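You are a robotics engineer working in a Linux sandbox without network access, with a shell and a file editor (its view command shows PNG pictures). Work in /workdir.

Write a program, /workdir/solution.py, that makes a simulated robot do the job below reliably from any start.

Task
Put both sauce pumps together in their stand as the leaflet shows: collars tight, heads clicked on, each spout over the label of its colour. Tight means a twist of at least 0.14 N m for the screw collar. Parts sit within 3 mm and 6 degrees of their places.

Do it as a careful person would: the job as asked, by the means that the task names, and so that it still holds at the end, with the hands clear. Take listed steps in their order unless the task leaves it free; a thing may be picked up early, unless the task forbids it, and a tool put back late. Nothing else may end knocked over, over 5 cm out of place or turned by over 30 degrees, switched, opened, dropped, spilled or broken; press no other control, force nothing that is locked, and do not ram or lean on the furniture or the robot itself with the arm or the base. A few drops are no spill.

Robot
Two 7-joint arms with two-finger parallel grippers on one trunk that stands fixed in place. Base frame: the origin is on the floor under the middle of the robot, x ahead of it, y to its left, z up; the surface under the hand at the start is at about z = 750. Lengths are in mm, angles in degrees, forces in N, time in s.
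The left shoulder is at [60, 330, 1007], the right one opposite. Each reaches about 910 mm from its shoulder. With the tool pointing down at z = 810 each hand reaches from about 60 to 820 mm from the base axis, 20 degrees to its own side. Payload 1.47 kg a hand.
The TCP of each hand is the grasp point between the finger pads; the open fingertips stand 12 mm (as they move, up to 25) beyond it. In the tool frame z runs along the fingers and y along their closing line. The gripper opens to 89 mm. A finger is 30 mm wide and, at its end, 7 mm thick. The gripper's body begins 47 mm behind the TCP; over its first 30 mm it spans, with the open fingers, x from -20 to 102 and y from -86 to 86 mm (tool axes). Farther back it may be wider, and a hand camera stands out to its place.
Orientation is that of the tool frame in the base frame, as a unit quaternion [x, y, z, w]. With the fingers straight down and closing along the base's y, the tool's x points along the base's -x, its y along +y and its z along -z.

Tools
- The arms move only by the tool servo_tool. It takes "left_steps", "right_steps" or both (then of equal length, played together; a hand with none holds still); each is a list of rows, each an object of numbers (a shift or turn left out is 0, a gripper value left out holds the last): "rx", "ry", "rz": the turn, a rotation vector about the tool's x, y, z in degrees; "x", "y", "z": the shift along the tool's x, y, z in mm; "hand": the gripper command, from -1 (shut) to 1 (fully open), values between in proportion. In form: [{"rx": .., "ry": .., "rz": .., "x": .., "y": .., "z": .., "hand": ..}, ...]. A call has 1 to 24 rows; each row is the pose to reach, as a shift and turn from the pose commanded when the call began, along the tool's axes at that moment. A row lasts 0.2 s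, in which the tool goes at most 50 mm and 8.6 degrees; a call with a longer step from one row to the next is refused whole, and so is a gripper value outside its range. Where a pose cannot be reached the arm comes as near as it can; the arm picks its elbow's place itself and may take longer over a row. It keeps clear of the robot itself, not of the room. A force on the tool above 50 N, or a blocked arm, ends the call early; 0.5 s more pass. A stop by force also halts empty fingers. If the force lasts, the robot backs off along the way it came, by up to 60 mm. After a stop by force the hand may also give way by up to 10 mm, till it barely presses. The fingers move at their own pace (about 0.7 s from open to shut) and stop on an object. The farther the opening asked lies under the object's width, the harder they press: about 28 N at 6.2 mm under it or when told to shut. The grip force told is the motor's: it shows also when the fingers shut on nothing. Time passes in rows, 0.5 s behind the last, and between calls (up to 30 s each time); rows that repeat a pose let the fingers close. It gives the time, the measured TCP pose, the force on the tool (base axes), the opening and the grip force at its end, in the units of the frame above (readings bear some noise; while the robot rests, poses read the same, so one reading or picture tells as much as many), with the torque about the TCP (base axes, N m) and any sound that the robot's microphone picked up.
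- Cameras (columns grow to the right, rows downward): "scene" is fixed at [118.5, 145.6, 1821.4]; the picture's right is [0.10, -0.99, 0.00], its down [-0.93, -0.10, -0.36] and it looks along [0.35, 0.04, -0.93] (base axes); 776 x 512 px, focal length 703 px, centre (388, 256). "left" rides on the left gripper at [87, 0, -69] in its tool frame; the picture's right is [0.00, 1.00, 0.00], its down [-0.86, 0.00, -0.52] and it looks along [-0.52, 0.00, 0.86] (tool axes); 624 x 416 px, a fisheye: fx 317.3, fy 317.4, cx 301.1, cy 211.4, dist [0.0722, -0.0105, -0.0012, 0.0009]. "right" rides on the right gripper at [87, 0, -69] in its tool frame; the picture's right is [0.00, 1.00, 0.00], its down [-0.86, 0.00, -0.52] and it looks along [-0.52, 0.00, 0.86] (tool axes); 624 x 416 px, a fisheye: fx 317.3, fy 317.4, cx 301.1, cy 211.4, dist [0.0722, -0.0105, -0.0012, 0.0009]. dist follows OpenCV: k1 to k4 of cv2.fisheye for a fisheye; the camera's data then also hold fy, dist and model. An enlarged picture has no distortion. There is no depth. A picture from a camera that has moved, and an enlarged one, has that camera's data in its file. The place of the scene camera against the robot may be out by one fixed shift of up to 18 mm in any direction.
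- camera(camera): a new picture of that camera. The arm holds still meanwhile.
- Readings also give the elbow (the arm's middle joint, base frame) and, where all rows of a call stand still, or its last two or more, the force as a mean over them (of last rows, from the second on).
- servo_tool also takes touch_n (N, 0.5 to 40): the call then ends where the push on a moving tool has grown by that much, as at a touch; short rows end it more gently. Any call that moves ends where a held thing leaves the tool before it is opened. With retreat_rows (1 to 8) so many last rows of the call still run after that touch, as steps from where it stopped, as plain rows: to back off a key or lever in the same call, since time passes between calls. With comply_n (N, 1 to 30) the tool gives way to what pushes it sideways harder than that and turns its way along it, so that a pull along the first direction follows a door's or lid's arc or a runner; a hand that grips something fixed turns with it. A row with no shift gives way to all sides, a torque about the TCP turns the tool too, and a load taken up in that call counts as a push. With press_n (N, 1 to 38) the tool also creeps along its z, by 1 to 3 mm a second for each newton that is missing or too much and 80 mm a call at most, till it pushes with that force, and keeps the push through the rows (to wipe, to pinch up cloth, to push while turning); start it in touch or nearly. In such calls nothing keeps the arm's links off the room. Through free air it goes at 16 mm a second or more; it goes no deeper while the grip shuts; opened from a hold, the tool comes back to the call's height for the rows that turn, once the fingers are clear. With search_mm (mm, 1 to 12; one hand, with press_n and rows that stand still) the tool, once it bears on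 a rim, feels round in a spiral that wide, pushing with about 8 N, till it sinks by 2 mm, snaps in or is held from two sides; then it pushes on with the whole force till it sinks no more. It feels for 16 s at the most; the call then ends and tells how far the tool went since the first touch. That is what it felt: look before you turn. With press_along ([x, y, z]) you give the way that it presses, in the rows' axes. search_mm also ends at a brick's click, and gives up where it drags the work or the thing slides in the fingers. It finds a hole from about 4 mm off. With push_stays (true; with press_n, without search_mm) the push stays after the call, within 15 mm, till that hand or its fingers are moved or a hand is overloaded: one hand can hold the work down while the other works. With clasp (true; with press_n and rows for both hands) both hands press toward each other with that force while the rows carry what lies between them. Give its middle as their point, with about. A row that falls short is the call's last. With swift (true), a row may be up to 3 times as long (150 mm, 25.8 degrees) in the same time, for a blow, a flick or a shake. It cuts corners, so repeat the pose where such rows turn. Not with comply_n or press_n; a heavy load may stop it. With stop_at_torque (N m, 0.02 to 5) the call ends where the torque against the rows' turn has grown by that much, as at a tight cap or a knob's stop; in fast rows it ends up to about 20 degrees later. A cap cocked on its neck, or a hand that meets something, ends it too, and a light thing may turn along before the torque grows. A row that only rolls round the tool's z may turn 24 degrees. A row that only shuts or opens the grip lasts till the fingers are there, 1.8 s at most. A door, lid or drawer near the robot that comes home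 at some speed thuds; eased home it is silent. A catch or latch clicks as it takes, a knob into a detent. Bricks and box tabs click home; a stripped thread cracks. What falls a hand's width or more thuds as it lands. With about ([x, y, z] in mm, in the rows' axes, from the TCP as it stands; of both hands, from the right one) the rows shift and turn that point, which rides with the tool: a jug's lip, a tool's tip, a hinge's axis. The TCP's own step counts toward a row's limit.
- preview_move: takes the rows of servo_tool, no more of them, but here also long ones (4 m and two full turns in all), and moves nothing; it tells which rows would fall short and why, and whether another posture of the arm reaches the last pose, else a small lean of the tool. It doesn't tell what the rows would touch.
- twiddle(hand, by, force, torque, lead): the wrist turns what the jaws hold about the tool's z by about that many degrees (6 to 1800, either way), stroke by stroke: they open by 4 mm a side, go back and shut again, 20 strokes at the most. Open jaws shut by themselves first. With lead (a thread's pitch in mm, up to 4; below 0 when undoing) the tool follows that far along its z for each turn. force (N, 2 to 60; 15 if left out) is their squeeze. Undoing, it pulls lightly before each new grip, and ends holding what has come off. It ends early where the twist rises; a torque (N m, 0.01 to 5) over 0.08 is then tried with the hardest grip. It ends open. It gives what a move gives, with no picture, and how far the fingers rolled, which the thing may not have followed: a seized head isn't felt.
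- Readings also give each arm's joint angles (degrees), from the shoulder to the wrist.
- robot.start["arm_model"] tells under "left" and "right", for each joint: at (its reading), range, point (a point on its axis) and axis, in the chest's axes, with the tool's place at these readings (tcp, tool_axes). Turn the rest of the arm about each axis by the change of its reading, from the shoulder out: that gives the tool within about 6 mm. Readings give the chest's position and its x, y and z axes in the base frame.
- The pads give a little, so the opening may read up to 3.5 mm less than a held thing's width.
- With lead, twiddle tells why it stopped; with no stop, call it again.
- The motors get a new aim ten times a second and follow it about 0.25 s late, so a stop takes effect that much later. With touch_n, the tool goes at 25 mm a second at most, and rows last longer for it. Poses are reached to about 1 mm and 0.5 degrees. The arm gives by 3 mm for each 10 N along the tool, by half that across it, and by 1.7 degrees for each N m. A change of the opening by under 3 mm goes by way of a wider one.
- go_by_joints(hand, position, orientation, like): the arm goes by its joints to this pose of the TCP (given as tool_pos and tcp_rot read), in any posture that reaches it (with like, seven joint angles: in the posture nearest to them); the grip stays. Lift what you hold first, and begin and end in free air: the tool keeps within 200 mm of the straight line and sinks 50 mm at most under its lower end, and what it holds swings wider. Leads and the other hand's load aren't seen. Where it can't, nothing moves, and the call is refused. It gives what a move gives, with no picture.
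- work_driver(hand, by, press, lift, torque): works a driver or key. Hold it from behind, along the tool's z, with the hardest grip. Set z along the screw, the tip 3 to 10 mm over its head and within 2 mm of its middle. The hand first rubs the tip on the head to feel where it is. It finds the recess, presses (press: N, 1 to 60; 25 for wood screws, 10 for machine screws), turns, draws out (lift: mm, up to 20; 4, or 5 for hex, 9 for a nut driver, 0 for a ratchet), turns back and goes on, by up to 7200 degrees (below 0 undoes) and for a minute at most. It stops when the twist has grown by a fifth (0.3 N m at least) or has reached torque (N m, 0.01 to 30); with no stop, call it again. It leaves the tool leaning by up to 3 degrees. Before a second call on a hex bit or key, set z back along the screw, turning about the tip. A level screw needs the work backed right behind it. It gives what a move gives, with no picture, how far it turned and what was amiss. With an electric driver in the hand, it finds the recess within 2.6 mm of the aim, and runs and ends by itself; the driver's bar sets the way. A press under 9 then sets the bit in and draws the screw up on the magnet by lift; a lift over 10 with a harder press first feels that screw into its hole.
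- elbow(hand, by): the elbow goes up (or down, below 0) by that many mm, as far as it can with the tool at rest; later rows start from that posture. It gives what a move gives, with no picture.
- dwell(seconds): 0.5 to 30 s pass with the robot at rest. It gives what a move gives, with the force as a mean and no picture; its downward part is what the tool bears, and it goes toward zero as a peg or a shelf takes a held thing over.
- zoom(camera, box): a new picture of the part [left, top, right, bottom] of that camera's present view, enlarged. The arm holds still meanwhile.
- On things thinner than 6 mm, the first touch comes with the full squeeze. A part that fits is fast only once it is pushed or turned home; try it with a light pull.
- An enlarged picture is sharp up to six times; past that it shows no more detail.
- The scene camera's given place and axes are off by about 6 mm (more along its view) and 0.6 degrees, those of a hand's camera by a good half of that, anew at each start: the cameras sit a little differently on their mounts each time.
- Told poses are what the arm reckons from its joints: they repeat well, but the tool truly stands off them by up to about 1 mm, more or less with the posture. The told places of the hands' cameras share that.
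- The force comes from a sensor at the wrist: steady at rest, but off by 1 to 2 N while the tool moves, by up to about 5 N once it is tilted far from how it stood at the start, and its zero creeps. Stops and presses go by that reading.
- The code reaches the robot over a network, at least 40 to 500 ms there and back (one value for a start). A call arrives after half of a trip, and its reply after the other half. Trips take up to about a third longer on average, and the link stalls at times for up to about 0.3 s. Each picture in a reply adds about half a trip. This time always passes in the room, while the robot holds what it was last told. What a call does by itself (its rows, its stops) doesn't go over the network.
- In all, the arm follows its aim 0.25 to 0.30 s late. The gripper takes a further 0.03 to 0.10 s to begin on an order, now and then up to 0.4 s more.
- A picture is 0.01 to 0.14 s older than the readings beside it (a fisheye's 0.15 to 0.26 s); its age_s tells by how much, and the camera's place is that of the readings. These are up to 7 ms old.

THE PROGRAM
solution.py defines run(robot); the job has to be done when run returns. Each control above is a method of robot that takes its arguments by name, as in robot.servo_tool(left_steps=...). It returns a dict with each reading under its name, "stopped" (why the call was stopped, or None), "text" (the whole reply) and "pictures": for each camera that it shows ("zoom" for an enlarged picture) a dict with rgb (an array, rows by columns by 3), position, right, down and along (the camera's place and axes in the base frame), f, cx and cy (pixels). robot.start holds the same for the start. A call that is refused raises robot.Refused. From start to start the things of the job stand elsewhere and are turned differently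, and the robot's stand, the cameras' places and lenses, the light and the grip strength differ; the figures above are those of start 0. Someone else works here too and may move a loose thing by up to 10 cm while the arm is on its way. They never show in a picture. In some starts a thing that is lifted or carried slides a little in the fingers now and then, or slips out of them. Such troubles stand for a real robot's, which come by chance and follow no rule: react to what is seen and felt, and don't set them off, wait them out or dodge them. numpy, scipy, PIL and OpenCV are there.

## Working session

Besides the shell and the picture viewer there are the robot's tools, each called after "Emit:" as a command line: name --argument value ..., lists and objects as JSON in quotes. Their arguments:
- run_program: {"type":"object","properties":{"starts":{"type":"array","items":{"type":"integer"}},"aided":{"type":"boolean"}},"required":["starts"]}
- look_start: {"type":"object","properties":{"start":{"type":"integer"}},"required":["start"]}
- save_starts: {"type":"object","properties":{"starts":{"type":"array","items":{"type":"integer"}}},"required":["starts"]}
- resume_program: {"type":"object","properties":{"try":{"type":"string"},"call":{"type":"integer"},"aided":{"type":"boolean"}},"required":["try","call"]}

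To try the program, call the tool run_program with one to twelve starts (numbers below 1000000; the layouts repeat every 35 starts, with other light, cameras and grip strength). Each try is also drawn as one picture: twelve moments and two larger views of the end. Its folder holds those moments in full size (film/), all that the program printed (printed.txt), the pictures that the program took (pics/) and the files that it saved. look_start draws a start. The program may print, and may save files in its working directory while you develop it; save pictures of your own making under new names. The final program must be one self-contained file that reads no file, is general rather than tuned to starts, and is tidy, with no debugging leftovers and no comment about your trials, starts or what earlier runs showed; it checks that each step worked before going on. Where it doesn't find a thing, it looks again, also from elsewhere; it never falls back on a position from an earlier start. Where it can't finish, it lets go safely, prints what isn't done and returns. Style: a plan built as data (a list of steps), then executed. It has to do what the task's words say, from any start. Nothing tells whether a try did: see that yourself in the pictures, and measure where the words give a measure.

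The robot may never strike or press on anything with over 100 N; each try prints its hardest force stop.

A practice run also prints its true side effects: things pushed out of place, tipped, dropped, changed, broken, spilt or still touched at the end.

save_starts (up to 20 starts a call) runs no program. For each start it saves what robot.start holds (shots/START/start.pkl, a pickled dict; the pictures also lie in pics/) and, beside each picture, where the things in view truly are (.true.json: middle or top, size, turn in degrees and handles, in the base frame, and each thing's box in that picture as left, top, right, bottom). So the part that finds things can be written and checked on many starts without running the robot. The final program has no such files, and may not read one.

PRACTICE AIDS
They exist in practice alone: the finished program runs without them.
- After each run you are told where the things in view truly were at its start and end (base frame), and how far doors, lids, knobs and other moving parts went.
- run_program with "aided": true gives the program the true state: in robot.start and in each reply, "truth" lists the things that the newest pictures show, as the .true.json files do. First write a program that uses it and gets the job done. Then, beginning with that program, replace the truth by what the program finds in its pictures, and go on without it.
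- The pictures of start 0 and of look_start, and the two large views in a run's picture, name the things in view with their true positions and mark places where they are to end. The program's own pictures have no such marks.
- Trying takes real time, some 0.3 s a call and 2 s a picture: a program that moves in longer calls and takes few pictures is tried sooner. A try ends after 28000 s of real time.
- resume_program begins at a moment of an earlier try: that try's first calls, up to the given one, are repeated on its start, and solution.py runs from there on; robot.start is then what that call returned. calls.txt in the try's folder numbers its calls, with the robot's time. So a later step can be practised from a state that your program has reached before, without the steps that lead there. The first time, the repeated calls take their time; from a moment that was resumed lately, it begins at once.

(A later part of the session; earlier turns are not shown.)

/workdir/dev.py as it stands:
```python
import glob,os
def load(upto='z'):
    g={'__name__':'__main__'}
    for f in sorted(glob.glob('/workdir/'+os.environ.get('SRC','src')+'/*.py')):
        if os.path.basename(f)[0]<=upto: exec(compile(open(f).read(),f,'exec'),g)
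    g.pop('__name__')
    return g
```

```bash
cd /workdir && cat src/h_find.py src/i_scene.py
```

```text
# ---------------------------------------------------------------- the kinds of parts

def turns(axis, *degrees):
    return [spin(axis, value) for value in degrees]


ALL_ROUND = tuple(range(0, 360, 15))


@dataclass(eq=False)
class Hold:
    """A place to grip: the fingers close across the frame's z axis, at its origin."""

    frame: np.ndarray
    width: float
    depths: tuple  # how far the fingertips may reach past that place, the best first
    sides: tuple = ALL_ROUND  # the directions that the camera's side may face
    cost: float = 0.0
    pitches: tuple = ALL_ROUND  # how far the tool may be swung about the fingers' closing line


@dataclass(eq=False)
class Kind:
    name: str
    shape: Shape
    period: float  # the turn about its axis after which it fits as before
    clear: float  # the score from which a fit is believed
    holds: list
    likely: list  # groups of ways in which it may rest
    unlikely: list
    halfway: list = field(default_factory=list)  # ways to lay it down on the way from upside down to upright
    tipped: list = field(default_factory=list)  # ways to set it down from which it falls upright
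    twins: list = field(default_factory=list)  # moves after which it looks nearly the same
    reversals: list = field(default_factory=list)  # turns about its middle that change nothing for the job
    count: int = 2
    weight: float = 0.3  # N

    def flips(self):
        return [shift(*self.shape.middle) @ turn @ shift(*-self.shape.middle) for turn in self.reversals]

    def symmetries(self):
        return np.array([turn @ flip for turn in turns(Z, *np.arange(0, 360, self.period)) for flip in LEVEL + self.flips])

    @property
    def round(self):
        return self.period <= 15

    def displacement(self, old, new):
        """The least move that takes the part from one pose to another."""
        if not self.round:
            return new @ inverse(old)
        return shift(*carry(new, self.shape.middle)) @ bend(old[:3, 2], new[:3, 2]) @ shift(*-carry(old, self.shape.middle))

    def resting(self, turn):
        """Its pose in this turn, with its middle over the origin and its lowest point on it."""
        frame = turn @ shift(*-self.shape.middle)
        return moved(frame, -carry(frame, self.shape.corners)[:, 2].min() * Z)

    def tumbled(self):
        """Groups of all the ways in which it may be propped up."""
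        if self.round:
            return []
        return [[bend(carry(spin(Y, tilt), Z) @ spin(Z, turn)[:3, :3], Z)
                 for tilt in tilts for turn in np.arange(0, self.period, 360 / round(18 * math.sin(math.radians(tilt))))]
                for tilts in ((20, 40), (60,), (77,), (90,), (103,), (120,), (140, 160))]

    def guesses(self, rests, level):
        """Its poses on a level in these ways of resting, all round."""
        frames = []
        for frame in map(self.resting, rests):
            step = max(3.0, 290 / np.linalg.norm(carry(frame, self.shape.corners)[:, :2], axis=1).max())
            period = self.period if abs(frame[2, 2]) > 0.999 else 360
            frames += [upright(0, 0, level, yaw) @ frame for yaw in np.arange(0, period, step)]
        return frames


LEVEL, OVERTURNED = [np.eye(4)], turns(X, 180)
LEANING = [turns(Y, 15, 30), turns(Y, 45, 60, 75), turns(Y, 105, 120)]
ACROSS = (90, 270)
SNUG_DEPTH = 18.0  # how far the fingers reach down a part that all but fills their opening
KINDS = {kind.name: kind for kind in (
    Kind("stand", stand_shape(), 180, 0.3, [], [LEVEL], [], twins=turns(Z, 180), count=1),
    Kind("jar", jar_shape(), 180, 0.27,
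         [Hold(shift(z=66), 52, (12, 2), ACROSS), Hold(shift(z=22), 52, (12, 2), ACROSS, 0.5),
          *(Hold(shift(0, y, 60), 52, (9,), ACROSS, 0.5) for y in (-32, 32)),
          *(Hold(shift(0, y, 80), 2.5, (5, 2), (0, 180), 3) for y in (-44.75, 44.75)),
          *(Hold(shift(26 * side, 0, 44) @ spin(Y, 90 * side), 88, (SNUG_DEPTH,), ACROSS, 4, (-45, -30, -15, 0, 15, 30, 45))
            for side in (-1, 1))],
         [LEVEL + turns(X, 7) + turns(Y, 11)], [turns(X, 90), turns(Y, 90), OVERTURNED],
         turns(X, 90, -90) + turns(Y, 90, -90), weight=0.6),
    Kind("lid", lid_shape(), 180, 0.22,
         [Hold(shift(z=10), 54, (4, 2), ACROSS), *(Hold(shift(0, y, 10), 54, (4, 2), ACROSS, 1.5) for y in (-28, 28)),
          Hold(shift(z=16), 46.6, (1.6,), (0, 180), 3, (0,))],
         [LEVEL + turns(X, 8) + turns(Y, 13)], [OVERTURNED, turns(X, 20, 35, 90), turns(Y, 25, 40)], turns(X, 90, -90),
         turns(X, -35, 35), weight=0.6),
    Kind("barrel", barrel_shape(), 90, 0.23,
         [Hold(shift(z=100), 26.8, (5.5, 2)), Hold(shift(z=62), 26.8, (8, 4), cost=0.5), Hold(shift(z=20), 26.8, (8,), cost=1)],
         [LEVEL, turns(Y, 87)], LEANING + [OVERTURNED], turns(Y, 87), twins=turns(Z, -30, 30), weight=1.3),
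    Kind("ball", ball_shape(), 15, 0.3, [Hold(shift(z=7), 14, (5, 3))], [LEVEL], [],
         reversals=turns(Y, -45, -30, -15, 15, 30, 45)),
    Kind("spring", spring_shape(), 15, 0.1,
         [Hold(shift(z=z), 18.6, (7, 4), cost=cost) for z, cost in ((54, 0), (44, 0.3), (8, 0), (18, 0.3))],
         [turns(Z, 0, 90, 180, 270), turns(Y, 90)], LEANING[:2], turns(Y, 90),
         twins=turns(Z, -120, 120) + [shift(z=-7.3), shift(z=7.3)], reversals=OVERTURNED),
    Kind("plunger", plunger_shape(), 15, 0.3,
         [Hold(shift(z=60), 10, (8, 4)), Hold(shift(z=45), 10, (7, 4, 2), cost=0.3), Hold(shift(z=6), 20.3, (4,), cost=1)],
         [LEVEL, turns(Y, 92)], LEANING + [OVERTURNED], turns(Y, 92)),
    Kind("collar", collar_shape(), 15, 0.27, [Hold(shift(z=9), 37.2, (5, 2))],
         [LEVEL + turns(Y, 17)], [OVERTURNED, turns(Y, 40, 65, 90)], turns(Y, 90), turns(Y, 35)),
    *(Kind(f"{colour} head", head_shape(colour), 360, 0.25,
           [Hold(shift(z=21), 32.9, (10, 6), (-15, 0, 15, 165, 180, 195), pitches=(-7, 7, *ALL_ROUND)),
            Hold(shift(35, 0, 16) @ spin(Y, 90), 8, (4, 2), cost=2)],
           [LEVEL, turns(X, -83, 83)], [OVERTURNED, turns(X, -40, 40)], turns(X, -83, 83), turns(X, -25, -12, 12, 25),
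           twins=turns(Z, -10, 10), count=1)
      for colour in ("red", "green")))}


# ---------------------------------------------------------------- finding them

@dataclass(eq=False)
class Part:
    kind: Kind
    frame: np.ndarray
    belief: float = 1.0

    @property
    def shape(self):
        return self.kind.shape

    @property
    def middle(self):
        return carry(self.frame, self.shape.middle)

    @property
    def skin(self):
        return carry(self.frame, self.shape.skin)

    @property
    def corners(self):
        return carry(self.frame, self.shape.corners)

    @property
    def tilt(self):
        return min(angle((self.frame @ turn)[:3, 2], Z) for turn in LEVEL + self.kind.reversals)

    @property
    def merit(self):
        """The belief, in favour of standing upright."""
        return self.belief * (1.15 if self.tilt < 3 else 1)

    @property
    def possible(self):
        return self.belief >= POSSIBLE and self.corners[:, 2].min() > TABLE - 6

    def accounts_for(self, points):
        """Which points of a cloud lie in it, on it or just over it, as heights are less sure than places."""
        planes = self.shape.hull @ inverse(self.frame)
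        own = np.linalg.norm(points - self.middle, axis=1) < self.shape.radius + 24
        outside = points[own] @ planes[:, :3].T + planes[:, 3]
        own[own] = np.any([(outside - rise * planes[:, 2]).max(axis=1) < margin
                           for rise, margin in ((0, 7), (10, 3), (20, 3))], axis=0)
        return own

    def overlaps(self, other):
        if np.linalg.norm(self.middle - other.middle) > self.shape.radius + other.shape.radius:
            return False
        small, large = sorted((self.skin, other.skin), key=len)
        return np.mean(spatial.KDTree(large).query(small)[0] < 4) > 0.4


@dataclass(eq=False)
class Load(Part):
    """A part in the fingers; its frame is given in the tool's."""

    grasp: np.ndarray = None  # the tool's pose in the part's frame, as planned
    width: float = 0.0
    origin: np.ndarray = None  # the pose that it was taken from


by_merit = operator.attrgetter("merit")
POSSIBLE = 0.55  # the belief from which a find is worth a closer look
SEEN = 1.0  # enough for a part that is known to be there
NEAR = 1.2  # enough for a loose part, seen from near by
PLAIN = 1.6  # enough for a loose part, seen from afar
CERTAIN = 1.8  # no other pose needs to be tried
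ROUGH = (2, 2, 4, 5, 5, 5)  # how far a first guess may be out


def views_of(place, views):
    """The nearest views that show a place."""
    showing = [view for view in views if view.shows(place) and not hidden(place[None], view.eye, view.own_solids)[0]]
    return sorted(showing, key=lambda view: np.linalg.norm(view.eye - place))[:5]


def belief_in(kind, frame, views, blockers=()):
    """How well the views' edges and colours bear out a part in this pose."""
    try:
        score = Profiles(kind.shape, frame, views, blockers, 4.0).score()
    except Trouble:
        return 0.0
    return score / kind.clear * min(1, colour_share(kind.shape, frame, views, blockers) / 0.55)


def examine(kind, guess, views, slack, blockers=(), reach=6.0, anchor=None):
    """The part that the views show near a guess."""
    if kind.name == "ball":
        slack = (*slack[:3], 1e-3, 1e-3, 1e-3)
    with contextlib.suppress(Trouble):
        guess = fit(kind.shape, guess, views, slack, blockers, reach, anchor)
    return Part(kind, guess, belief_in(kind, guess, views, blockers))


def identify(kind, guess, views, blockers=()):
    """As `examine`, from a rough guess, and with the look-alike poses tried too."""
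    first = examine(kind, guess, views, ROUGH, blockers)
    guess = first.frame if first.belief > 1.2 else guess
    rivals = [examine(kind, guess @ twin, views, ROUGH, blockers) for twin in kind.twins]
    best = max([first] + rivals, key=by_merit)
    if best.tilt > 3 and abs(best.frame[2, 2]) > 0.9:
        standing = shift(*best.middle) @ spin(Z, yaw_of(best.frame)) @ shift(*-kind.shape.middle)
        best = max(best, examine(kind, standing, views, (2, 2, 4, 0.5, 0.5, 5), blockers), key=by_merit)
    return best


def scrutinise(part, views, blockers):
    """As `identify`, and with the part swayed about either end where that leaves doubt."""
    kind, best = part.kind, identify(part.kind, part.frame, views, blockers)
    if best.belief >= CERTAIN or best.belief < 0.25 or kind.name == "ball":
        return best
    length = kind.shape.corners[:, 2].max()
    step = math.degrees(min(0.3, 7 / kind.shape.radius))
    leans = [spin(axis, tilt) for tilt in np.arange(step, 50, step) for axis in circle(round(6 * tilt / step))]
    ends = [best.frame @ shift(z=z) for z in (0.1 * length, 0.9 * length)]
    swayed = [(end @ lean @ inverse(end) @ best.frame, end) for end in ends for lean in leans]
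    rivals = [examine(kind, frame, views, (2, 2, 3, step / 2, step / 2, 4), blockers, 10, end)
              for frame, end in swayed if colour_share(kind.shape, frame, views, blockers) > 0.4]
    return max(best, identify(kind, max([best] + rivals, key=by_merit).frame, views, blockers), key=by_merit)


def leads(volume, views, kind, rests, known, level, region):
    """Poses that suit the volume's edges and the colours, the best first, each with the views that show it."""
    for frame in volume.search(kind.shape, kind.guesses(rests, level), 24, region):
        guess = Part(kind, frame)
        near = views_of(guess.middle, views)
        if len(near) > 1 and not any(map(guess.overlaps, known)):
            if any(colour_share(kind.shape, frame @ twin, near) > 0.25 for twin in LEVEL + kind.twins[:1]):
                yield frame, near


def candidates(volume, views, kind, groups, count, known, level=(TABLE + MAT) / 2, region=None):
    """The likeliest places of `count` parts of a kind, resting in one of these ways, beside the known parts."""
    found, plain = [], []
    for rests in groups:
        for rank, (frame, near) in enumerate(leads(volume, views, kind, rests, known, level, region)):
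            if rank >= count + (2 if len(plain) >= count or len(groups) > 4 else 8):
                break
            found.append(identify(kind, frame, near, known))
            if found[-1].belief >= PLAIN and not any(map(found[-1].overlaps, plain)):
                plain.append(found[-1])
    return found


# ---------------------------------------------------------------- the parts' places in a pump

@dataclass(frozen=True)
class Seat:
    """Where a part goes: into or onto its guide.  Heights count from the guide's rim."""

    guide: str
    rim: float  # in the guide's frame
    depth: float  # how far the part's foot goes below the rim
    tips: float  # how low the fingertips may go
    tolerance: tuple = (3, 3, 2.5, 3, 3, 4)  # of the seated part's place and turn
    drop: float = 0.0  # how far above its place the part may be let go
    lean: float = 32.0  # how far the tool may lean
    lever: float = 60.0  # how far from the part's axis the fingers may be
    sight: float = 0.0  # how far off that axis the camera has to be to see the part's foot
    stem: float = 0.0  # the height of a stem that the part has to pass over first


SEATS = {
    "jar": Seat("stand", 48, 40, 2, lever=20, sight=24),
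    "lid": Seat("jar", 88, 6, -2),
    "barrel": Seat("lid", 14, 88, 6, sight=20),
    "ball": Seat("barrel", 106, 104, 2.5, drop=110, lean=47),
    "spring": Seat("barrel", 106, 97, 2.5, drop=76, lean=47),
    "plunger": Seat("barrel", 106, 35, 2.5, (5, 5, 4, 9, 9, 90), drop=6, lean=47),
    "collar": Seat("barrel", 106, 4.5, -10, (2, 2, 3, 5, 5, 90), stem=33),
    "head": Seat("plunger", 68, 11.5, -24, (3, 3, 3, 5, 5, 180), lean=9, lever=20),
}
POCKETS = {"red": -46, "green": 46}
SUNK = ("ball", "spring")  # the parts that end out of sight in the barrel


def kind_for(name, colour):
    return KINDS.get(name) or KINDS[f"{colour} {name}"]


# ---------------------------------------------------------------- what is on the table

def inside(outline, places):
    """How far places lie inside the convex hull of some points (below 0: outside)."""
    sides = spatial.ConvexHull(outline[:, :2]).equations
    return -(places[..., :2] @ sides[:, :2].T + sides[:, 2]).max(axis=-1)


def find_mats(views, area):
    """The corners of the pale blue mats in and round an area of the table."""
    corner, size = area.min(axis=0) - 280, tuple(int(v) + 560 for v in np.ptp(area, axis=0))
    table = cv2.fillConvexPoly(np.zeros(size[::-1], np.uint8), cv2.convexHull(np.int32(area - corner)), 1) > 0
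    votes, voters = np.zeros((2, *size[::-1]), np.uint8)
    for lens in {view.lens for view in views}:
        own = [view for view in views if view.lens is lens]
        samples = np.vstack([view.flatten(view.shade, corner, size)[table & (view.flatten(view.clear, corner, size) > 0)][::9]
                             for view in own])
        if len(samples) < 100:
            continue
        marble = np.median(samples[samples[:, 1] <= np.percentile(samples[:, 1], 40)], axis=0)
        for view in own:
            r, g, b = np.moveaxis(SHADE * (cv2.blur(view.shade, (3, 3)) - np.float32(marble)), 2, 0)
            pale = (g > 0.35) & (np.abs(g - r - 0.075) < 0.055) & (np.abs(b - r - 0.14) < 0.11)
            votes += view.flatten(pale * view.clear, corner, size, MAT)
            voters += view.flatten(view.clear, corner, size, MAT)
    mask = cv2.morphologyEx(np.uint8(votes > 0.45 * voters), cv2.MORPH_OPEN, np.ones((15, 15)))
    patches = cv2.findContours(mask, cv2.RETR_EXTERNAL, cv2.CHAIN_APPROX_SIMPLE)[0]
    boxes = [cv2.minAreaRect(patch) for patch in patches if cv2.contourArea(patch) > 15000]
    return [corner + cv2.boxPoints(box) for box in boxes if 160 < min(box[1]) and max(box[1]) < 330]


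def pillars(points):
    """The points, and the space under them down to the mats."""
    drops = points[:, None] - 12.0 * np.arange(20)[:, None] * Z
    return np.unique(np.rint(drops[drops[..., 2] > MAT + 4] / 4), axis=0) * 4


CHEST = lattice(np.arange(60, 161, 20), np.arange(-460, 461, 20), np.arange(810, 1011, 40))


class Scene:
    """The stand with what is fitted in it, the loose parts, the mats and all other things."""

    def __init__(self):
        self.stand, self.pumps, self.loose = None, {"red": {}, "green": {}}, []
        self.clutter, self.mats, self.area = np.zeros((0, 3)), [], None

    @property
    def fitted(self):
        return [part for pump in self.pumps.values() for part in pump.values()]

    @property
    def assembly(self):
        return [self.stand] + self.fitted if self.stand else []

    @property
    def parts(self):
        return self.assembly + self.loose

    def others(self, part):
        return [other for other in self.parts if other is not part]

    def missing(self):
        present = [part.kind for part in self.fitted + self.loose + [self.stand] if part]
        return {kind: kind.count - present.count(kind) for kind in KINDS.values() if kind.count > present.count(kind)}

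    def obstacles(self, parts):
        return np.vstack([self.clutter, CHEST, *(part.skin for part in parts)])

    def decks(self):
        """The level tops of the stand and of the jars or lids in it, each as its corners and height."""
        tops = [self.stand] + [pump.get("lid") or pump.get("jar") for pump in self.pumps.values()]
        rims = {seat.guide: seat.rim for seat in SEATS.values()}
        return [(part.corners, part.frame[2, 3] + rims[part.kind.name]) for part in tops if part]

    def ground(self, places, margin=2.0):
        heights = np.full(places.shape[:-1], TABLE)
        for outline, height in [(mat, MAT) for mat in self.mats] + self.decks():
            heights[inside(outline, places) > -margin] = height
        return heights

    def skyline(self, places, reach):
        """The height of the tallest thing within reach of some places."""
        points = np.vstack([self.clutter, *(part.corners for part in self.parts)])
        return points[spatial.KDTree(places[:, :2]).query(points[:, :2])[0] < reach, 2].max(initial=MAT)

    def place_stand(self, frame):
        """Put the stand there, with all that is in it."""
        if angle(frame[:3, 2], Z) < 1.5:
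            frame = upright(*frame[:2, 3], TABLE if frame[2, 3] < (TABLE + MAT) / 2 else MAT, yaw_of(frame))
        self.stand = self.stand or Part(KINDS["stand"], frame)
        move = frame @ inverse(self.stand.frame)
        for part in self.assembly:
            part.frame = move @ part.frame

    def guides(self, name, colour):
        """The parts that show where a part has to go."""
        names = {"collar": ("barrel", "plunger"), "head": ("collar", "plunger")}.get(name, [SEATS[name].guide])
        return [self.pumps[colour].get(guide, self.stand) for guide in names]

    def mouth(self, name, colour):
        """The frame on the rim that a part goes into, turned as the part is to be."""
        guide = self.pumps[colour].get(SEATS[name].guide, self.stand)
        mouth = guide.frame @ shift(POCKETS[colour] if guide is self.stand else 0, 0, SEATS[name].rim)
        if name == "head":
            return pose((self.stand.frame @ spin(Z, -90))[:3, :3], mouth[:3, 3])
        return aligned(mouth, self.stand.frame[:3, 2])

    def seat(self, name, colour):
        return self.mouth(name, colour) @ shift(z=-SEATS[name].depth)

    def open_seats(self):
        """A part in the first empty seat of each pump."""
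        names = {colour: [name for name in SEATS if name not in pump] for colour, pump in self.pumps.items()}
        return [Part(kind_for(left[0], colour), self.seat(left[0], colour))
                for colour, left in names.items() if left and self.stand]

    def misfit(self, part, name, colour):
        """How far a part is shifted and turned from a seat."""
        offset = min(inverse(self.seat(name, colour)) @ part.frame @ part.kind.symmetries,
                     key=lambda offset: np.linalg.norm(turn_of(offset)))
        return np.array([*(carry(offset, part.shape.middle[2] * Z) - part.shape.middle[2] * Z), *turn_of(offset)])

    def install(self, part, name, colour):
        """Take a loose part as fitted, at its seat's height."""
        part.frame = moved(part.frame, -self.misfit(part, name, colour)[2] * self.stand.frame[:3, 2])
        self.loose.remove(part)
        self.pumps[colour][name] = part

    def renew_clutter(self, cloud, concerned):
        """Take the points that belong to no part as the other things, in the area concerned."""
        for part in self.parts:
            cloud = cloud[~part.accounts_for(cloud)]
        self.clutter = np.vstack([self.clutter[~concerned(self.clutter)], pillars(cloud[concerned(cloud)])])

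    def free_spots(self, part):
        """Level places to set a part down, each with the room round it."""
        low, high = self.area.min(axis=0), self.area.max(axis=0)
        spots = lattice(np.arange(low[0], high[0], 15), np.arange(low[1], high[1], 15), [0])
        size = np.linalg.norm(part.shape.corners[:, :2], axis=1).max()
        room = spatial.KDTree(self.obstacles(self.others(part))[:, :2]).query(spots[:, :2])[0] - size
        spots[:, 2] = self.ground(spots, size + 12)
        usable = (inside(self.area, spots) > 0) & (spots[:, 2] == self.ground(spots, -size - 6)) & (room > 10)
        return spots[usable], room[usable]
```

```bash
cd /workdir && cat src/a_geom.py src/b_kin.py src/d_hand.py; cat exp/devlog.py
```

```text
import contextlib
import copy
import functools
import itertools
import math
import operator
from dataclasses import dataclass, field

import cv2
import numpy as np
from scipy import ndimage, optimize, spatial
from scipy.sparse import csgraph
from scipy.spatial.transform import Rotation

# ---------------------------------------------------------------- geometry
# Lengths are in mm and angles in degrees.  A pose is a 4 x 4 matrix.

X, Y, Z = np.eye(3)
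inverse = np.linalg.inv


def unit(v):
    v = np.asarray(v, float)
    return v / np.maximum(np.linalg.norm(v, axis=-1, keepdims=True), 1e-12)


def pose(turn=None, place=(0, 0, 0)):
    out = np.eye(4)
    if turn is not None:
        out[:3, :3] = turn
    out[:3, 3] = place
    return out


def shift(x=0.0, y=0.0, z=0.0):
    return pose(None, (x, y, z))


def spin(axis, degrees):
    return pose(Rotation.from_rotvec(unit(axis) * degrees, degrees=True).as_matrix())


def nudge(six):
    """The pose made of a shift and a rotation vector."""
    return pose(Rotation.from_rotvec(six[3:], degrees=True).as_matrix(), six[:3])


def carry(frame, points):
    return np.asarray(points, float) @ frame[:3, :3].T + frame[:3, 3]


def moved(frame, by):
    """The pose shifted along the base's axes."""
    return shift(*by) @ frame


def turn_of(frame):
    return Rotation.from_matrix(frame[:3, :3]).as_rotvec(degrees=True)


def angle(a, b):
    return math.degrees(math.acos(np.clip(unit(a) @ unit(b), -1, 1)))


def yaw_of(frame):
    return math.degrees(math.atan2(frame[1, 0], frame[0, 0]))


def heading(degrees):
    return np.array([math.cos(math.radians(degrees)), math.sin(math.radians(degrees)), 0.0])


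def wrap(degrees, period=360.0):
    return (degrees + period / 2) % period - period / 2


def bend(source, target):
    """The least rotation that takes one direction to another."""
    axis = np.cross(unit(source), unit(target))
    if np.linalg.norm(axis) < 1e-9:
        axis = np.cross(source, X if abs(unit(source)[0]) < 0.9 else Y)
    return spin(axis, angle(source, target))


def upright(x, y, z, yaw=0.0):
    return shift(x, y, z) @ spin(Z, yaw)


def aligned(frame, axis=Z):
    """The pose, tipped about its origin till its z lies along the axis."""
    return pose((bend(frame[:3, 2], axis) @ frame)[:3, :3], frame[:3, 3])


def tool_pose(place, yaw, pitch=0.0):
    """Fingers down, the camera's side toward `yaw`, the fingers swung toward that side by `pitch`."""
    return upright(*place, yaw) @ spin(X, 180) @ spin(Y, pitch)


# ---------------------------------------------------------------- arm kinematics

def small_turns(matrices):
    """The rotation vectors of some rotations short of half a turn, in radians."""
    axes = (matrices - matrices.transpose(0, 2, 1))[:, (2, 0, 1), (1, 2, 0)]
    sizes = np.arctan2(np.linalg.norm(axes, axis=1), np.trace(matrices, axis1=1, axis2=2) - 1)
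    return unit(axes) * sizes[:, None]


class Chain:
    """One arm's joints, for many postures at once."""

    def __init__(self, model, chest):
        self.at = np.array(model["at"], float)
        self.low, self.high = np.array(model["range"], float).T
        self.points = carry(chest, model["point"])
        self.axes = unit(np.array(model["axis"], float) @ chest[:3, :3].T)
        turn = Rotation.from_matrix(np.array(model["tool_axes"], float).T).as_matrix()
        self.tool = chest @ pose(turn, model["tcp"])
        self.shoulder = self.points[0]
        self.cross = np.array([np.cross(np.eye(3), a) for a in self.axes])

    def forward(self, joints):
        """The tool's poses, and each joint's place and axis."""
        turns = np.radians(np.atleast_2d(joints) - self.at)
        count = len(turns)
        turn, place = np.tile(np.eye(3), (count, 1, 1)), np.zeros((count, 3))
        points, axes = np.empty((count, 7, 3)), np.empty((count, 7, 3))
        for j, cross in enumerate(self.cross):
            points[:, j], axes[:, j] = turn @ self.points[j] + place, turn @ self.axes[j]
            sin, cos = np.sin(turns[:, j, None, None]), np.cos(turns[:, j, None, None])
            turn = turn @ (np.eye(3) + sin * cross + (1 - cos) * (cross @ cross))
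            place = points[:, j] - turn @ self.points[j]
        frames = np.tile(np.eye(4), (count, 1, 1))
        frames[:, :3, :3], frames[:, :3, 3] = turn, place
        return frames @ self.tool, points, axes

    def plain_postures(self, targets):
        """Elbow up, the arm in the upright plane through the target, the wrist rolled to suit."""
        joints = np.tile([0.0, 15, 0, 100, 0, 80, 0], (len(targets), 1))
        ahead = self.forward(joints[0])[0][0, :3, 3] - self.shoulder
        wrist = targets[:, :3, 3] - 200 * targets[:, :3, 2] - self.shoulder
        swing = np.degrees(np.arctan2(wrist[:, 1], wrist[:, 0]) - math.atan2(ahead[1], ahead[0]))
        joints[:, 0] = wrap(swing) * np.sign(self.axes[0, 2])
        tools, _, axes = self.forward(joints)
        rest = tools[:, :3, :3].transpose(0, 2, 1) @ targets[:, :3, :3]
        roll = np.degrees(np.arctan2(rest[:, 1, 0] - rest[:, 0, 1], rest[:, 0, 0] + rest[:, 1, 1]))
        joints[:, 6] = roll * np.sign(np.sum(axes[:, 6] * tools[:, :3, 2], axis=1))
        return joints

    def solve(self, targets, seeds=None, rounds=30):
        """Joint angles for the poses, and whether each is reached with room to spare."""
        targets = np.asarray(targets).reshape(-1, 4, 4)
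        joints = self.plain_postures(targets) if seeds is None else np.array(seeds, float).reshape(-1, 7)
        low, high = self.low + JOINT_MARGIN, self.high - JOINT_MARGIN
        low[3] = ELBOW_LEAST
        for k in range(rounds + 1):
            joints = np.clip(joints, low, high)
            tools, points, axes = self.forward(joints)
            miss = targets[:, :3, :3] @ tools[:, :3, :3].transpose(0, 2, 1)
            error = np.hstack([(targets[:, :3, 3] - tools[:, :3, 3]) / 300, small_turns(miss)])
            if k == rounds:
                break
            jacobian = np.concatenate([np.cross(axes, tools[:, None, :3, 3] - points) / 300, axes], axis=2)
            freedom = np.clip(np.minimum(joints - low, high - joints) / 6, 0.02, 1)
            pull = np.zeros_like(joints)
            if k < rounds - 6:
                pull[:, 2] = -0.3 * np.radians(joints[:, 2])
                pull[:, 6] = -np.radians(joints[:, 6] - np.clip(joints[:, 6], low[6] + 10, high[6] - 10))
            weighted = jacobian * freedom[:, :, None]
            normal = jacobian.transpose(0, 2, 1) @ weighted + 2e-4 * np.eye(6)
            wanted = error - np.einsum("nji,nj->ni", jacobian, pull)
            step = pull + (weighted @ np.linalg.solve(normal, wanted[:, :, None]))[:, :, 0]
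            joints = joints + np.degrees(step / np.maximum(1, np.abs(step).max(axis=1, keepdims=True) / 0.35))
        reached = np.abs(error).max(axis=1) < 2e-3
        return joints, reached


JOINT_MARGIN = 12.0
ELBOW_LEAST = 30.0


# ---------------------------------------------------------------- pictures and hands

TABLE = 750.0
MAT = 758.0
OPEN_GAP = 88.7
SHADE = np.float32(math.log(267 / 12) / 255)
MOUNT = pose(np.array([[0, 1, 0], [-0.8559, 0, -0.5171], [-0.5171, 0, 0.8559]]).T, (86.6, 0, -69.5))


WRIST, CRANK = 246.8, 76.0  # the wrist joint lies so far behind the grasp point, and so far off the tool's axis
REACH = 647.0  # from the shoulder to the wrist joint


class Trouble(Exception):
    """A step did not work; `place` is where to look again."""

    def __init__(self, what, place=None):
        super().__init__(what)
        self.place = place


class Lost(Trouble):
    """A part has to be searched for all over the table."""


class Lens:
    """What is known of a hand's camera beyond its told place."""

    def __init__(self, data):
        self.matrix = np.array([[data["f"], 0, data["cx"]], [0, data["fy"], data["cy"]], [0, 0, 1]])
        self.dist = np.array(data["dist"], float)
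        self.size = data["rgb"].shape[1::-1]
        self.offset, self.gains, self.known = np.eye(4), np.ones(3), False

    def box(self, centre, half):
        """The fisheye's box that gives a zoom round a direction (both as tangents)."""
        corners = np.array([[[centre[0] + a * half, centre[1] + b * half] for a in (-1, 1) for b in (-0.6, 0.6)]])
        pixels = cv2.fisheye.distortPoints(corners, self.matrix, self.dist)[0]
        low = np.clip(pixels.min(axis=0), 0, np.array(self.size) - 24)
        high = np.clip(pixels.max(axis=0), low + 24, self.size)
        return [int(round(v)) for v in (*low, *high)]


class View:
    """An enlarged picture with its camera.  Its shade is the logarithm of the brightness, in steps of SHADE."""

    def __init__(self, data, lens, tool, gap):
        self.shade = np.rint(cv2.GaussianBlur(np.log1p(data["rgb"] / np.float32(12)), (0, 0), 0.7) / SHADE).astype(np.uint8)
        turn = Rotation.from_matrix(np.array([data["right"], data["down"], data["along"]]).T).as_matrix()
        self.told = pose(turn, data["position"])
        self.matrix = np.array([[data["f"], 0, data["cx"] - 0.5], [0, data["f"], data["cy"] - 0.5], [0, 0, 1]])
        self.lens, self.tool, self.gap = lens, tool, gap

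    @property
    def frame(self):
        return self.told @ self.lens.offset

    @property
    def eye(self):
        return self.frame[:3, 3]

    def own_solids(self):
        """What the camera sees of its own gripper."""
        return gripper_shape(round(self.gap)).solids_at(self.tool)[:11]

    def clear(self):
        """The pixels that the gripper leaves free."""
        height, width = self.shade.shape[:2]
        pixels = lattice(np.arange(4, width, 8), np.arange(4, height, 8), [1])
        far = carry(self.frame, 300 * pixels @ inverse(self.matrix).T)
        free = ~hidden(far, self.eye, self.own_solids).reshape(-1, len(range(4, height, 8))).T
        return cv2.resize(cv2.erode(free.astype(np.uint8), np.ones((5, 5))), (width, height))

    def behind(self, part):
        """This view, with a part that its hand holds in the way."""
        view = copy.copy(self)
        view.own_solids = np.vstack([self.own_solids, part.shape.solids_at(self.tool @ part.frame)])
        return view

    def plane_map(self, corner, z=TABLE):
        """From a 1 mm grid on a level plane to pixels."""
        grid = np.array([[1, 0, corner[0]], [0, 1, corner[1]], [0, 0, z], [0, 0, 1]])
        return self.matrix @ inverse(self.frame)[:3] @ grid

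    def flatten(self, image, corner, size, z=TABLE):
        """An image of this view, laid on a level plane at 1 mm a pixel."""
        return cv2.warpPerspective(image, self.plane_map(corner, z), size, flags=cv2.INTER_LINEAR | cv2.WARP_INVERSE_MAP)

    def shows(self, points):
        pixels, depths = self.project(points)
        return (depths > 20) & ((pixels > 3) & (pixels < np.array(self.shade.shape[1::-1]) - 4)).all(axis=-1)

    def project(self, points):
        """Pixels and depths of points in the base frame."""
        local = carry(inverse(self.frame), points) @ self.matrix.T
        return local[..., :2] / np.maximum(local[..., 2:], 1e-6), local[..., 2]

    def shades(self, points):
        """The logarithm of the red, green and blue seen at any array of points."""
        pixels = self.project(points)[0].reshape(len(points), -1, 2).astype(np.float32)
        values = cv2.remap(self.shade, pixels, None, cv2.INTER_LINEAR, borderMode=cv2.BORDER_REPLICATE)
        return SHADE * values.reshape(points.shape)

    def colours(self, points):
        return 12 * np.expm1(self.shades(points)) * self.lens.gains


class Hand:
    """One arm with its gripper and camera."""

    def __init__(self, robot, side):
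        start = robot.start
        self.robot, self.side, self.outward = robot, side, 1 if side == "left" else -1
        chest = pose(np.array(start["chest axes"], float).T, start["chest position"])
        self.chain = Chain(start["arm_model"][side], chest)
        self.lens = Lens(start["pictures"][side])
        self.load, self.parked = None, False
        self.read(start)
        self.tare = self.force  # as read at the last picture

    def read(self, reply):
        def value(name):
            return np.array(reply[f"{self.side}_{name}"], float)

        self.pose = pose(Rotation.from_quat(value("tcp_rot")).as_matrix(), value("tool_pos"))
        self.joints, self.force, self.moment = value("joint angles"), value("contact_force"), value("moment")
        self.gap, self.squeeze = float(value("finger_gap")), float(value("grip_force"))
        return reply

    def bearing(self, place):
        """The direction and level distance of a place from the shoulder."""
        x, y = place[:2] - self.chain.shoulder[:2]
        return math.degrees(math.atan2(y, x)), math.hypot(x, y)

    @property
    def held(self):
        """The load's pose in the base frame."""
        return self.pose @ self.load.frame

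    @property
    def body(self):
        """The corners of the gripper and its load, in the tool's frame."""
        return np.vstack([gripper_shape(18).corners] + ([self.load.corners] if self.load else []))

    def stretch(self, tools, lift=0.0):
        """How far from the shoulder the wrist joint has to be at the least, with the tool so much higher."""
        way = tools[..., :3, 3] + np.multiply.outer(lift, Z) - WRIST * tools[..., :3, 2] - self.chain.shoulder
        along = np.sum(way * tools[..., :3, 2], axis=-1)
        return np.hypot(along, np.linalg.norm(np.cross(way, tools[..., :3, 2]), axis=-1) - CRANK)

    def above(self, tool, floor):
        """The pose raised till the gripper and its load clear a height, and drawn in to stay within reach."""
        tool = moved(tool, max(0, floor - carry(tool, self.body)[:, 2].min()) * Z)
        inward = unit((self.chain.shoulder - carry(tool, -WRIST * Z)) * (1, 1, 0))
        for _ in range(4):
            tool = moved(tool, max(0, self.stretch(tool) - REACH + 6) * inward)
        return tool

    def checked(self, reply, may_stop=False):
        """Take in the reply to a move."""
        gap, stopped = self.gap, self.read(reply)["stopped"] or ""
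        if self.load and ("left the tool" in stopped or self.gap < max(gap, self.load.width) - 5):
            name, self.load = self.load.kind.name, None
            raise Trouble(f"the {name} slipped out of the fingers", self.pose[:3, 3])
        if stopped and not may_stop:
            raise Trouble(f"the {self.side} arm was stopped: {stopped}", self.pose[:3, 3])
        return reply

    def servo(self, rows, **options):
        return self.checked(self.robot.servo_tool(**{f"{self.side}_steps": rows}, **options), bool(options))

    def rest(self, seconds=0.5):
        return self.checked(self.robot.dwell(seconds=seconds))

    def grip(self, gap):
        return self.servo([{"hand": float(np.clip(2 * gap / OPEN_GAP - 1, -1, 1))}])

    def follow(self, path, **options):
        """Go through poses, a row each where they lie near enough together."""
        path = [step for start, end in zip([self.pose, *path], path) for step in straight(start, end, 45, 7.5)]
        for first in range(0, len(path), 24):
            steps = inverse(self.pose) @ np.array(path[first:first + 24])
            rows = [dict(zip(ROW, map(float, (*step[:3, 3], *turn_of(step))))) for step in steps]
            reply = self.servo(rows, **options)
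            if reply["stopped"] or self.miss(path[:first + 24][-1]) > 4:
                break
        return reply

    def miss(self, target):
        """How far the tool is from a pose, a degree counting as a millimetre."""
        step = inverse(self.pose) @ target
        return np.linalg.norm([*step[:3, 3], *turn_of(step)])

    def glide(self, target, pace=30.0, **options):
        """Go in a straight line."""
        return self.follow(straight(self.pose, target, pace), **options)

    def arc(self, joints, pace):
        """The poses, a row apart, on the way that turns all joints evenly."""
        frames = self.chain.forward(np.linspace(self.joints, joints, 160))[0]
        frames[:, :3, 3] += np.outer(np.linspace(1, 0, 160), self.pose[:3, 3] - frames[0, :3, 3])
        turns = Rotation.from_matrix(frames[:, :3, :3])
        effort = np.maximum(np.linalg.norm(np.diff(frames[:, :3, 3], axis=0), axis=1) / pace,
                            np.degrees((turns[:-1].inv() * turns[1:]).magnitude()) / TURN_PACE)
        marks = np.linspace(0, effort.sum(), math.ceil(effort.sum()) + 2)[1:]
        return frames[np.minimum(np.searchsorted(np.cumsum(effort), marks) + 1, 159)]

    def jump(self, target, joints):
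        """Go by the joints; tells whether the robot found a way."""
        try:
            self.checked(self.robot.go_by_joints(
                hand=self.side, position=[float(v) for v in target[:3, 3]],
                orientation=[float(v) for v in Rotation.from_matrix(target[:3, :3]).as_quat()],
                like=[float(v) for v in joints]))
        except self.robot.Refused:
            return False
        return True

    def zoom(self, centre, half):
        self.rest()
        self.tare = self.force
        reply = self.robot.zoom(camera=self.side, box=self.lens.box(centre, half))
        return View(reply["pictures"]["zoom"], self.lens, self.pose, self.gap)

    def look_at(self, points, margin=0.0):
        """An enlarged picture that takes in the points."""
        local = carry(inverse(self.pose @ MOUNT @ self.lens.offset), points).reshape(-1, 3)
        tangents = local[:, :2] / local[:, 2:]
        low, high = tangents.min(axis=0), tangents.max(axis=0)
        return self.zoom((low + high) / 2, max((high - low).max() / 2 + margin / local[:, 2].min(), 0.16))


ROW = ("x", "y", "z", "rx", "ry", "rz")
TURN_PACE = 7.0


def straight(start, target, pace, turn_pace=TURN_PACE):
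    """The poses, a row apart, on the straight way between two."""
    step = inverse(start) @ target
    six = np.array([*step[:3, 3], *turn_of(step)])
    count = math.ceil(max(np.linalg.norm(six[:3]) / pace, np.linalg.norm(six[3:]) / turn_pace, 1))
    return [start @ nudge(six * k / count) for k in range(1, count + 1)]


def camera_pose(eye, yaw, pitch):
    """The tool's pose that puts the camera at the eye."""
    tool = tool_pose((0, 0, 0), yaw, pitch)
    return moved(tool, eye - (tool @ MOUNT)[:3, 3])
# ======================= development logging (not part of the final program)
import pickle, time, traceback
np.set_printoptions(precision=1, suppress=True, linewidth=220)
LOG=open('log.txt','w'); REC=dict(views=[],fits=[],scenes=[],states=[],truth=[]); ST=dict(clock=0,calls=0,depth=0,truth=[])
NAMES={'pump stand':'stand','sauce jar':'jar','jar lid':'lid','pump barrel':'barrel','valve ball':'ball','pump spring':'spring','pump plunger':'plunger','screw collar':'collar','red pump head':'red head','green pump head':'green head'}
def log(*a): print(f"{ST['clock']:6.0f} #{ST['calls']:<4d}"+'  '*ST['depth'],*a,file=LOG,flush=True)
class Spy:
    def __init__(s,r): s._r=r; s.start=r.start; s.Refused=r.Refused
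    def __getattr__(s,name):
        def call(**k):
            try: rep=getattr(s._r,name)(**k)
            except s.Refused as e:
                ST['calls']+=1; log('REFUSED',name,str(e)[:200]); raise
            ST['calls']+=1; ST['clock']=rep.get('clock',ST['clock'])
            if rep.get('truth') and name in('zoom','camera'): ST['truth']=rep['truth']
            extra=[l.replace("(left hand)","").replace("(right hand)","").replace("the force on the tool changed by as much as was asked","TOUCH").split("; the commanded pose")[0][:110] for l in rep['text'].split('\n') if l and not l.startswith(('left_','right_','chest','left joints','right joints','clock','pictures','truth'))]
            if name not in('zoom','dwell') and (extra or 'touch_n' in k):
                side=k.get('hand') or ('left' if 'left_steps' in k else 'right')
                log('.',name,np.array(rep[side+'_tool_pos']),'F',np.array(rep[side+'_contact_force']),'gap',rep[side+'_finger_gap'],extra)
            return rep
        return call
def pack(p): return (p.kind.name,p.frame.copy(),p.belief)
def pack_scene(S): return dict(parts=[pack(p) for p in S.parts],stand=S.stand and pack(S.stand),loose=[pack(p) for p in S.loose],pumps={c:{n:pack(p) for n,p in d.items()} for c,d in S.pumps.items()},clutter=S.clutter.astype('f4'),mats=S.mats,area=S.area)
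def vs_truth(p):
    c=[t for t in ST['truth'] if NAMES.get(t['name'])==p.kind.name]
    if not c: return ''
    t=min(c,key=lambda t:np.linalg.norm(p.middle-t['centre']))
    return f"err {p.middle-t['centre']} truetilt {t['tilt']}"
def hook(cls,name,before=None,after=None):
    f=getattr(cls,name)
    def g(*a,**k):
        if before:
            m=before(*a,**k)
            if m is not None: log(name,m)
        ST['depth']+=bool(before)
        try: r=f(*a,**k)
        finally: ST['depth']-=bool(before)
        if after: after(r,*a,**k)
        return r
    setattr(cls,name,g)
def _zoom(v,h,*a):
    v.index=len(REC['views']); REC['views'].append(dict(side=h.side,told=v.told,matrix=v.matrix,tool=v.tool,gap=v.gap,call=ST['calls'],load=h.load and pack(h.load),truth=ST['truth'],wide=a[1]==0.8))
hook(Hand,'zoom',after=_zoom)
def _refit(r,w,part,views,slack,anchor=None,blockers=None):
    d=part.kind.displacement(part.frame,r.frame)
    REC['fits'].append(dict(guess=pack(part),result=pack(r),views=[v.index for v in views],slack=slack,anchor=anchor,held=blockers==(),blockers=[pack(p) for p in (w.scene.others(part) if blockers is None else blockers)],behind=[len(v.own_solids)>11 for v in views]))
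    log(f"fit{len(REC['fits'])-1} v{views[-1].index} {'held ' if blockers==() else ''}{part.kind.name} b={r.belief:.2f} d={r.middle-part.middle} r={turn_of(d)} tilt {r.tilt:.1f}",vs_truth(r))
hook(Worker,'refit',after=_refit)
def _took(r,w,views,*a,**k):
    S=w.scene; REC['scenes'].append(dict(pack_scene(S),views=[v.index for v in views]))
    log(f"scene{len(REC['scenes'])-1} {len(views)} views:",' '.join(f"{p.kind.name[:3] if 'head' not in p.kind.name else p.kind.name[0]+'h'}:{p.belief:.1f}"+(f"(t{p.tilt:.0f})" if p.tilt>3 else '') for p in S.loose),'missing',{k.name:n for k,n in S.missing().items()})
hook(Worker,'take_in',after=_took)
_scrutinise=scrutinise
def scrutinise(part,views,blockers):
    r=_scrutinise(part,views,blockers)
    if views:
        REC['fits'].append(dict(guess=pack(part),result=pack(r),views=[v.index for v in views],slack=None,anchor=None,held=False,blockers=[pack(p) for p in blockers],behind=[False]*len(views)))
        log(f"fit{len(REC['fits'])-1} v{views[-1].index} closer {r.kind.name} b={part.belief:.2f}>{r.belief:.2f} at {r.middle} tilt {r.tilt:.0f}",vs_truth(r))
    return r
hook(Worker,'look_round',before=lambda w,p:p)
hook(Fitter,'pick',before=lambda w,m:f"{m.part.kind.name} {m.part.middle} t{m.part.tilt:.0f} cost {m.cost:.1f} {m.hand.side} tilt {angle(m.tool[:3,2],-Z):.0f} yaw {yaw_of(m.tool):.0f} tip {carry(inverse(squared(m.part))@m.tool,[0,0,finger_tip(m.width)])} w{m.width}",after=lambda r,w,m:log('  gap',m.hand.gap,'sq',m.hand.squeeze))
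hook(Fitter,'pinch',after=lambda r,w,h,p,width:ST.update(weigh=True))
def _glided(r,h,*a,**k):
    if ST.pop('weigh',None): log('weigh',h.force-h.tare,f'{np.linalg.norm(h.force-h.tare):.1f}','gap',h.gap)
hook(Hand,'glide',after=_glided)
hook(Fitter,'insert',before=lambda w,h,n,c,t:f"{n} {c} {t[:3,3]}")
hook(Fitter,'set_down',before=lambda w,h,f,**k:f"{f[:3,3]} tilt {angle(f[:3,2],Z):.0f}")
hook(Fitter,'let_go',before=lambda w,h,*a:f"foot {h.held[:3,3]}")
hook(Fitter,'bore_is_blue',before=lambda w,c:c,after=lambda r,w,c:log('blue',r))
hook(Scene,'install',before=lambda S,p,n,c:f"{n} {c} misfit {S.misfit(p,n,c)}")
hook(Fitter,'aim_spout',after=lambda r,w,c:log('spout',c,w.scene.misfit(w.scene.pumps[c]['head'],'head',c),'collar',w.scene.misfit(w.scene.pumps[c]['collar'],'collar',c)))
_carry_out=carry_out
def carry_out(f,step):
    REC['offsets']={h.side:h.lens.offset for h in f.hands}
    REC['states'].append(dict(call=ST['calls'],step=step.words,scene=pack_scene(f.scene),parked=[h.parked for h in f.hands]))
    log('==',step.words); return _carry_out(f,step)
_print=print
def print(*a,**k):
    if 'file' not in k: log('!!',*a)
    _print(*a,**k)
_run=run
def run(robot):
    t0=time.time()
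    try: _run(Spy(robot))
    except BaseException: log(traceback.format_exc()); raise
    finally:
        REC['lens']={s:{k:v for k,v in robot.start['pictures'][s].items()} for s in('left','right')}
        pickle.dump(REC,open('rec.pkl','wb')); _print('sim',ST['clock'],'real',round(time.time()-t0),'cpu',round(time.process_time()),'calls',ST['calls'],'views',len(REC['views']))
```

```bash
cd /workdir && cat ed.py devlib.py t_h37.py t_plan.py t_lyjar.py
```

```text
def sub(f,a,b,n=1):
    f=f if '/' in f or '.' in f else __import__('glob').glob(f'/workdir/src/{f}_*.py')[0]
    s=open(f).read(); assert s.count(a)>=1,(f,a)
    if n: assert s.count(a)==n,(f,a,s.count(a))
    open(f,'w').write(s.replace(a,b))
def block(f,start,end,new):
    f=f if '/' in f or '.' in f else __import__('glob').glob(f'/workdir/src/{f}_*.py')[0]
    s=open(f).read(); assert s.count(start)==1,(f,start,s.count(start)); a=s.index(start); b=s.index(end,a+1) if end else len(s)
    open(f,'w').write(s[:a]+new+s[b:])
import dev,pickle,time,sys,os,json
globals().update(dev.load())
from PIL import Image,ImageDraw
from mont import mont
np.set_printoptions(precision=2,suppress=True,linewidth=200)
def loadviews(run,name='views.pkl'):
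    R=pickle.load(open(f'runs/{run}/{name}','rb'))
    st=pickle.load(open('shots/0/start.pkl','rb'))
    lens={s:Lens(st['pictures'][s]) for s in ('left','right')}
    out=[]
    for r in R:
        v=View.__new__(View); v.__dict__.update(r); v.lens=lens[r['side']]; out.append(v)
    return out,lens
def overlay(view,items,text='',crop=None,size=500,gain=1.0):
    k=2
    im=cv2.resize(np.clip(255*(np.array(Image.open(view.file).convert("RGB"))/255.)**(1/gain),0,255).astype('u1'),None,fx=k,fy=k,interpolation=cv2.INTER_CUBIC); allp=[]
    for shape,frame,col in items:
        hubs,pl,ways,n=outline_from(shape,frame,view.eye,view.own_solids)
        if not len(pl): continue
        px=(view.project(pl)[0]+.5)*k-.5; allp.append(px)
    if crop and allp:
        P=np.vstack(allp); c=(P.min(0)+P.max(0))/2; h=np.ptp(P,axis=0).max()/2*crop
    else: c=np.array([624.,624]); h=624
    s=size/(2*h); M=np.array([[s,0,size/2-s*c[0]],[0,s,size/2-s*c[1]]])
    im=cv2.warpAffine(cv2.GaussianBlur(im,(0,0),max(.1,.4/s)),M,(size,size))
    for px,(_,_,col) in zip(allp,items):
        for p in px@M[:,:2].T+M[:,2]: cv2.circle(im,(int(p[0]*8),int(p[1]*8)),8,col,-1,cv2.LINE_AA,3)
    im=Image.fromarray(im); ImageDraw.Draw(im).text((4,4),text,fill=(255,255,0),font_size=15); return im
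from truth import things
NAMES={'pump stand':'stand','sauce jar':'jar','jar lid':'lid','pump barrel':'barrel','valve ball':'ball','pump spring':'spring','pump plunger':'plunger','screw collar':'collar','red pump head':'red head','green pump head':'green head'}
def dataset(run):
    V,lens=loadviews(run); V=[v for v in V if v.tag=='survey']
    f=f'runs/{run}/off.pkl'
    if not os.path.exists(f):
        t0=time.time(); ok=calibrate(V); print('calib',ok,time.time()-t0,[(l.offset[:3,3],turn_of(l.offset)) for l in lens.values()])
        pickle.dump({s:l.offset for s,l in lens.items()},open(f,'wb'))
    for s,o in pickle.load(open(f,'rb')).items(): lens[s].offset=o
    T=things(int(run.split('start')[1])%35)
    if os.path.exists(f'runs/{run}/truth.pkl'):
        for t in pickle.load(open(f'runs/{run}/truth.pkl','rb')):
            if not any(o['name']==t['name'] and np.linalg.norm(np.subtract(o['centre'],t['centre']))<8 for o in T): T.append(t)
    return V,[dict(t,name=NAMES[t['name']]) for t in T if t['name'] in NAMES],T
import glob
class Run:
    def __init__(s,name):
        s.name=name; s.R=pickle.load(open(f'runs/{name}/rec.pkl','rb')); s.lens={k:Lens(d) for k,d in s.R['lens'].items()}
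        for k,o in s.R['offsets'].items(): s.lens[k].offset=o
        s.files=sorted(glob.glob(f'runs/{name}/pics/*_zoom.png'),key=lambda f:int(os.path.basename(f).split('_')[0])); s.cache={}
    def view(s,i,behind=False):
        if i not in s.cache:
            r=s.R['views'][i]; v=View.__new__(View); v.__dict__.update(r); v.lens=s.lens[r['side']]; v.index=i; v.file=s.files[i]
            v.shade=np.rint(cv2.GaussianBlur(np.log1p(np.array(Image.open(v.file).convert('RGB'))/np.float32(12)),(0,0),0.7)/SHADE).astype(np.uint8); s.cache[i]=v
        v=s.cache[i]
        return v.behind(unpack(v.load)) if behind and v.load else v
    def fit(s,k):
        f=dict(s.R['fits'][k]); f['views']=[s.view(i,b) for i,b in zip(f['views'],f['behind'])]
        f['guess'],f['result']=unpack(f['guess']),unpack(f['result']); f['blockers']=[unpack(p) for p in f['blockers']]; return f
    def scene(s,d):
        S=Scene(); S.stand=d['stand'] and unpack(d['stand']); S.loose=[unpack(p) for p in d['loose']]; S.pumps={c:{n:unpack(p) for n,p in q.items()} for c,q in d['pumps'].items()}
        S.clutter,S.mats,S.area=d['clutter'].astype(float),d['mats'],d['area']; return S
def unpack(p): return Part(KINDS[p[0]],p[1],p[2])
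def sheet(ims,cols=4,out='v/a.png'):
    w,h=ims[0].size; W=Image.new('RGB',(w*min(cols,len(ims)),h*((len(ims)+cols-1)//cols)))
    for i,im in enumerate(ims): W.paste(im,(w*(i%cols),h*(i//cols)))
    W.save(out)
from t_plan import *
R=Run('020_start37'); S=R.scene(R.R['scenes'][7]); F=FakeRobot(37); H=[Hand(F,'left'),Hand(F,'right')]
p=S.loose[0]; print(p.frame, S.stand.frame, p.corners[:,2].min())
grasps, widths, grasp_costs = grasps_of(p.kind)
picks = squared(p) @ grasps
tips = fingertips(widths)
soles = tips @ picks[:, :3, :3].transpose(0, 2, 1) + picks[:, None, :3, 3]
lift = (soles[..., 2] - S.ground(soles)).min(axis=1)
ok=np.flatnonzero((lift>0.3)&(picks[:,2,2]<-0.5))
print(len(grasps),len(ok),set(widths[ok]))
obst=S.obstacles(S.others(p))
for h in H:
    a=posture_costs(h,picks[ok],STEEPEST); b=access_costs(S,h,picks[ok],widths[ok],obst,HOVER)
    print(h.side,np.sort(a+b)[:20])
print(route(S,H,p,'head','green'))
from devlib import *
class FakeRobot:
    def __init__(s,n): s.start=pickle.load(open(f'shots/{n%35}/start.pkl','rb'))
def desc(m,part):
    if m is None: return 'None'
    g=inverse(part.frame)@m.tool; t=m.target@inverse(squared(part))@m.tool
    return f'{m.cost:.1f} {m.hand.side[0]} w{m.width} lean {angle(m.tool[:3,2],-Z):.0f}->{angle(t[:3,2],-Z):.0f} tip {carry(g,[0,0,finger_tip(m.width)]).round()} to {m.target[:3,3].round()} t{Part(part.kind,m.target).tilt:.0f}'
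def setup(run,state=1):
    R=Run(run); S=R.scene(R.R['states'][state]['scene']); F=FakeRobot(int(run.split('start')[1]))
    for p in S.parts: S.clutter=S.clutter[~p.accounts_for(S.clutter)]
    return S,[Hand(F,'left'),Hand(F,'right')]
def route(S,H,p,name,colour,verbose=True):
    out=[]
    for k in range(5):
        t1=time.time(); m,direct=next_move(S,H,p,name,colour,[])
        out.append(f'{time.time()-t1:.0f}s '+desc(m,p))
        if direct or m is None: break
        p.frame=m.target
        if 3<p.tilt<45: p.frame=aligned(m.target); p.frame[2,3]=S.ground(m.target[None,:3,3])[0]
    return out
if __name__=='__main__':
  for run in sys.argv[1:]:
    S,H=setup(run); print(run)
    for name in SEATS:
        for colour in POCKETS:
            c=[p for p in S.loose if p.kind is kind_for(name,colour)]
            if not c: continue
            p=c[0]; print(f'  {name} {p.middle.round()} t{p.tilt:.0f}',' | '.join(route(S,H,p,name,colour)),flush=True)
            S.loose.remove(p); S.pumps[colour][name]=Part(p.kind,S.seat(name,colour))
from t_plan import *
S,H=setup('019_start9'); jar=[p for p in S.loose if p.kind.name=='jar'][0]
for xy in ((520,370),(780,420),(700,600)):
    for yaw in (0,60,120,180,270):
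        jar.frame=upright(*xy,S.ground(np.array([[*xy,0.]]))[0],yaw)@jar.kind.resting(spin(Y,90))
        print(xy,yaw,' | '.join(route(S,H,jar,'jar','red')),flush=True)
```

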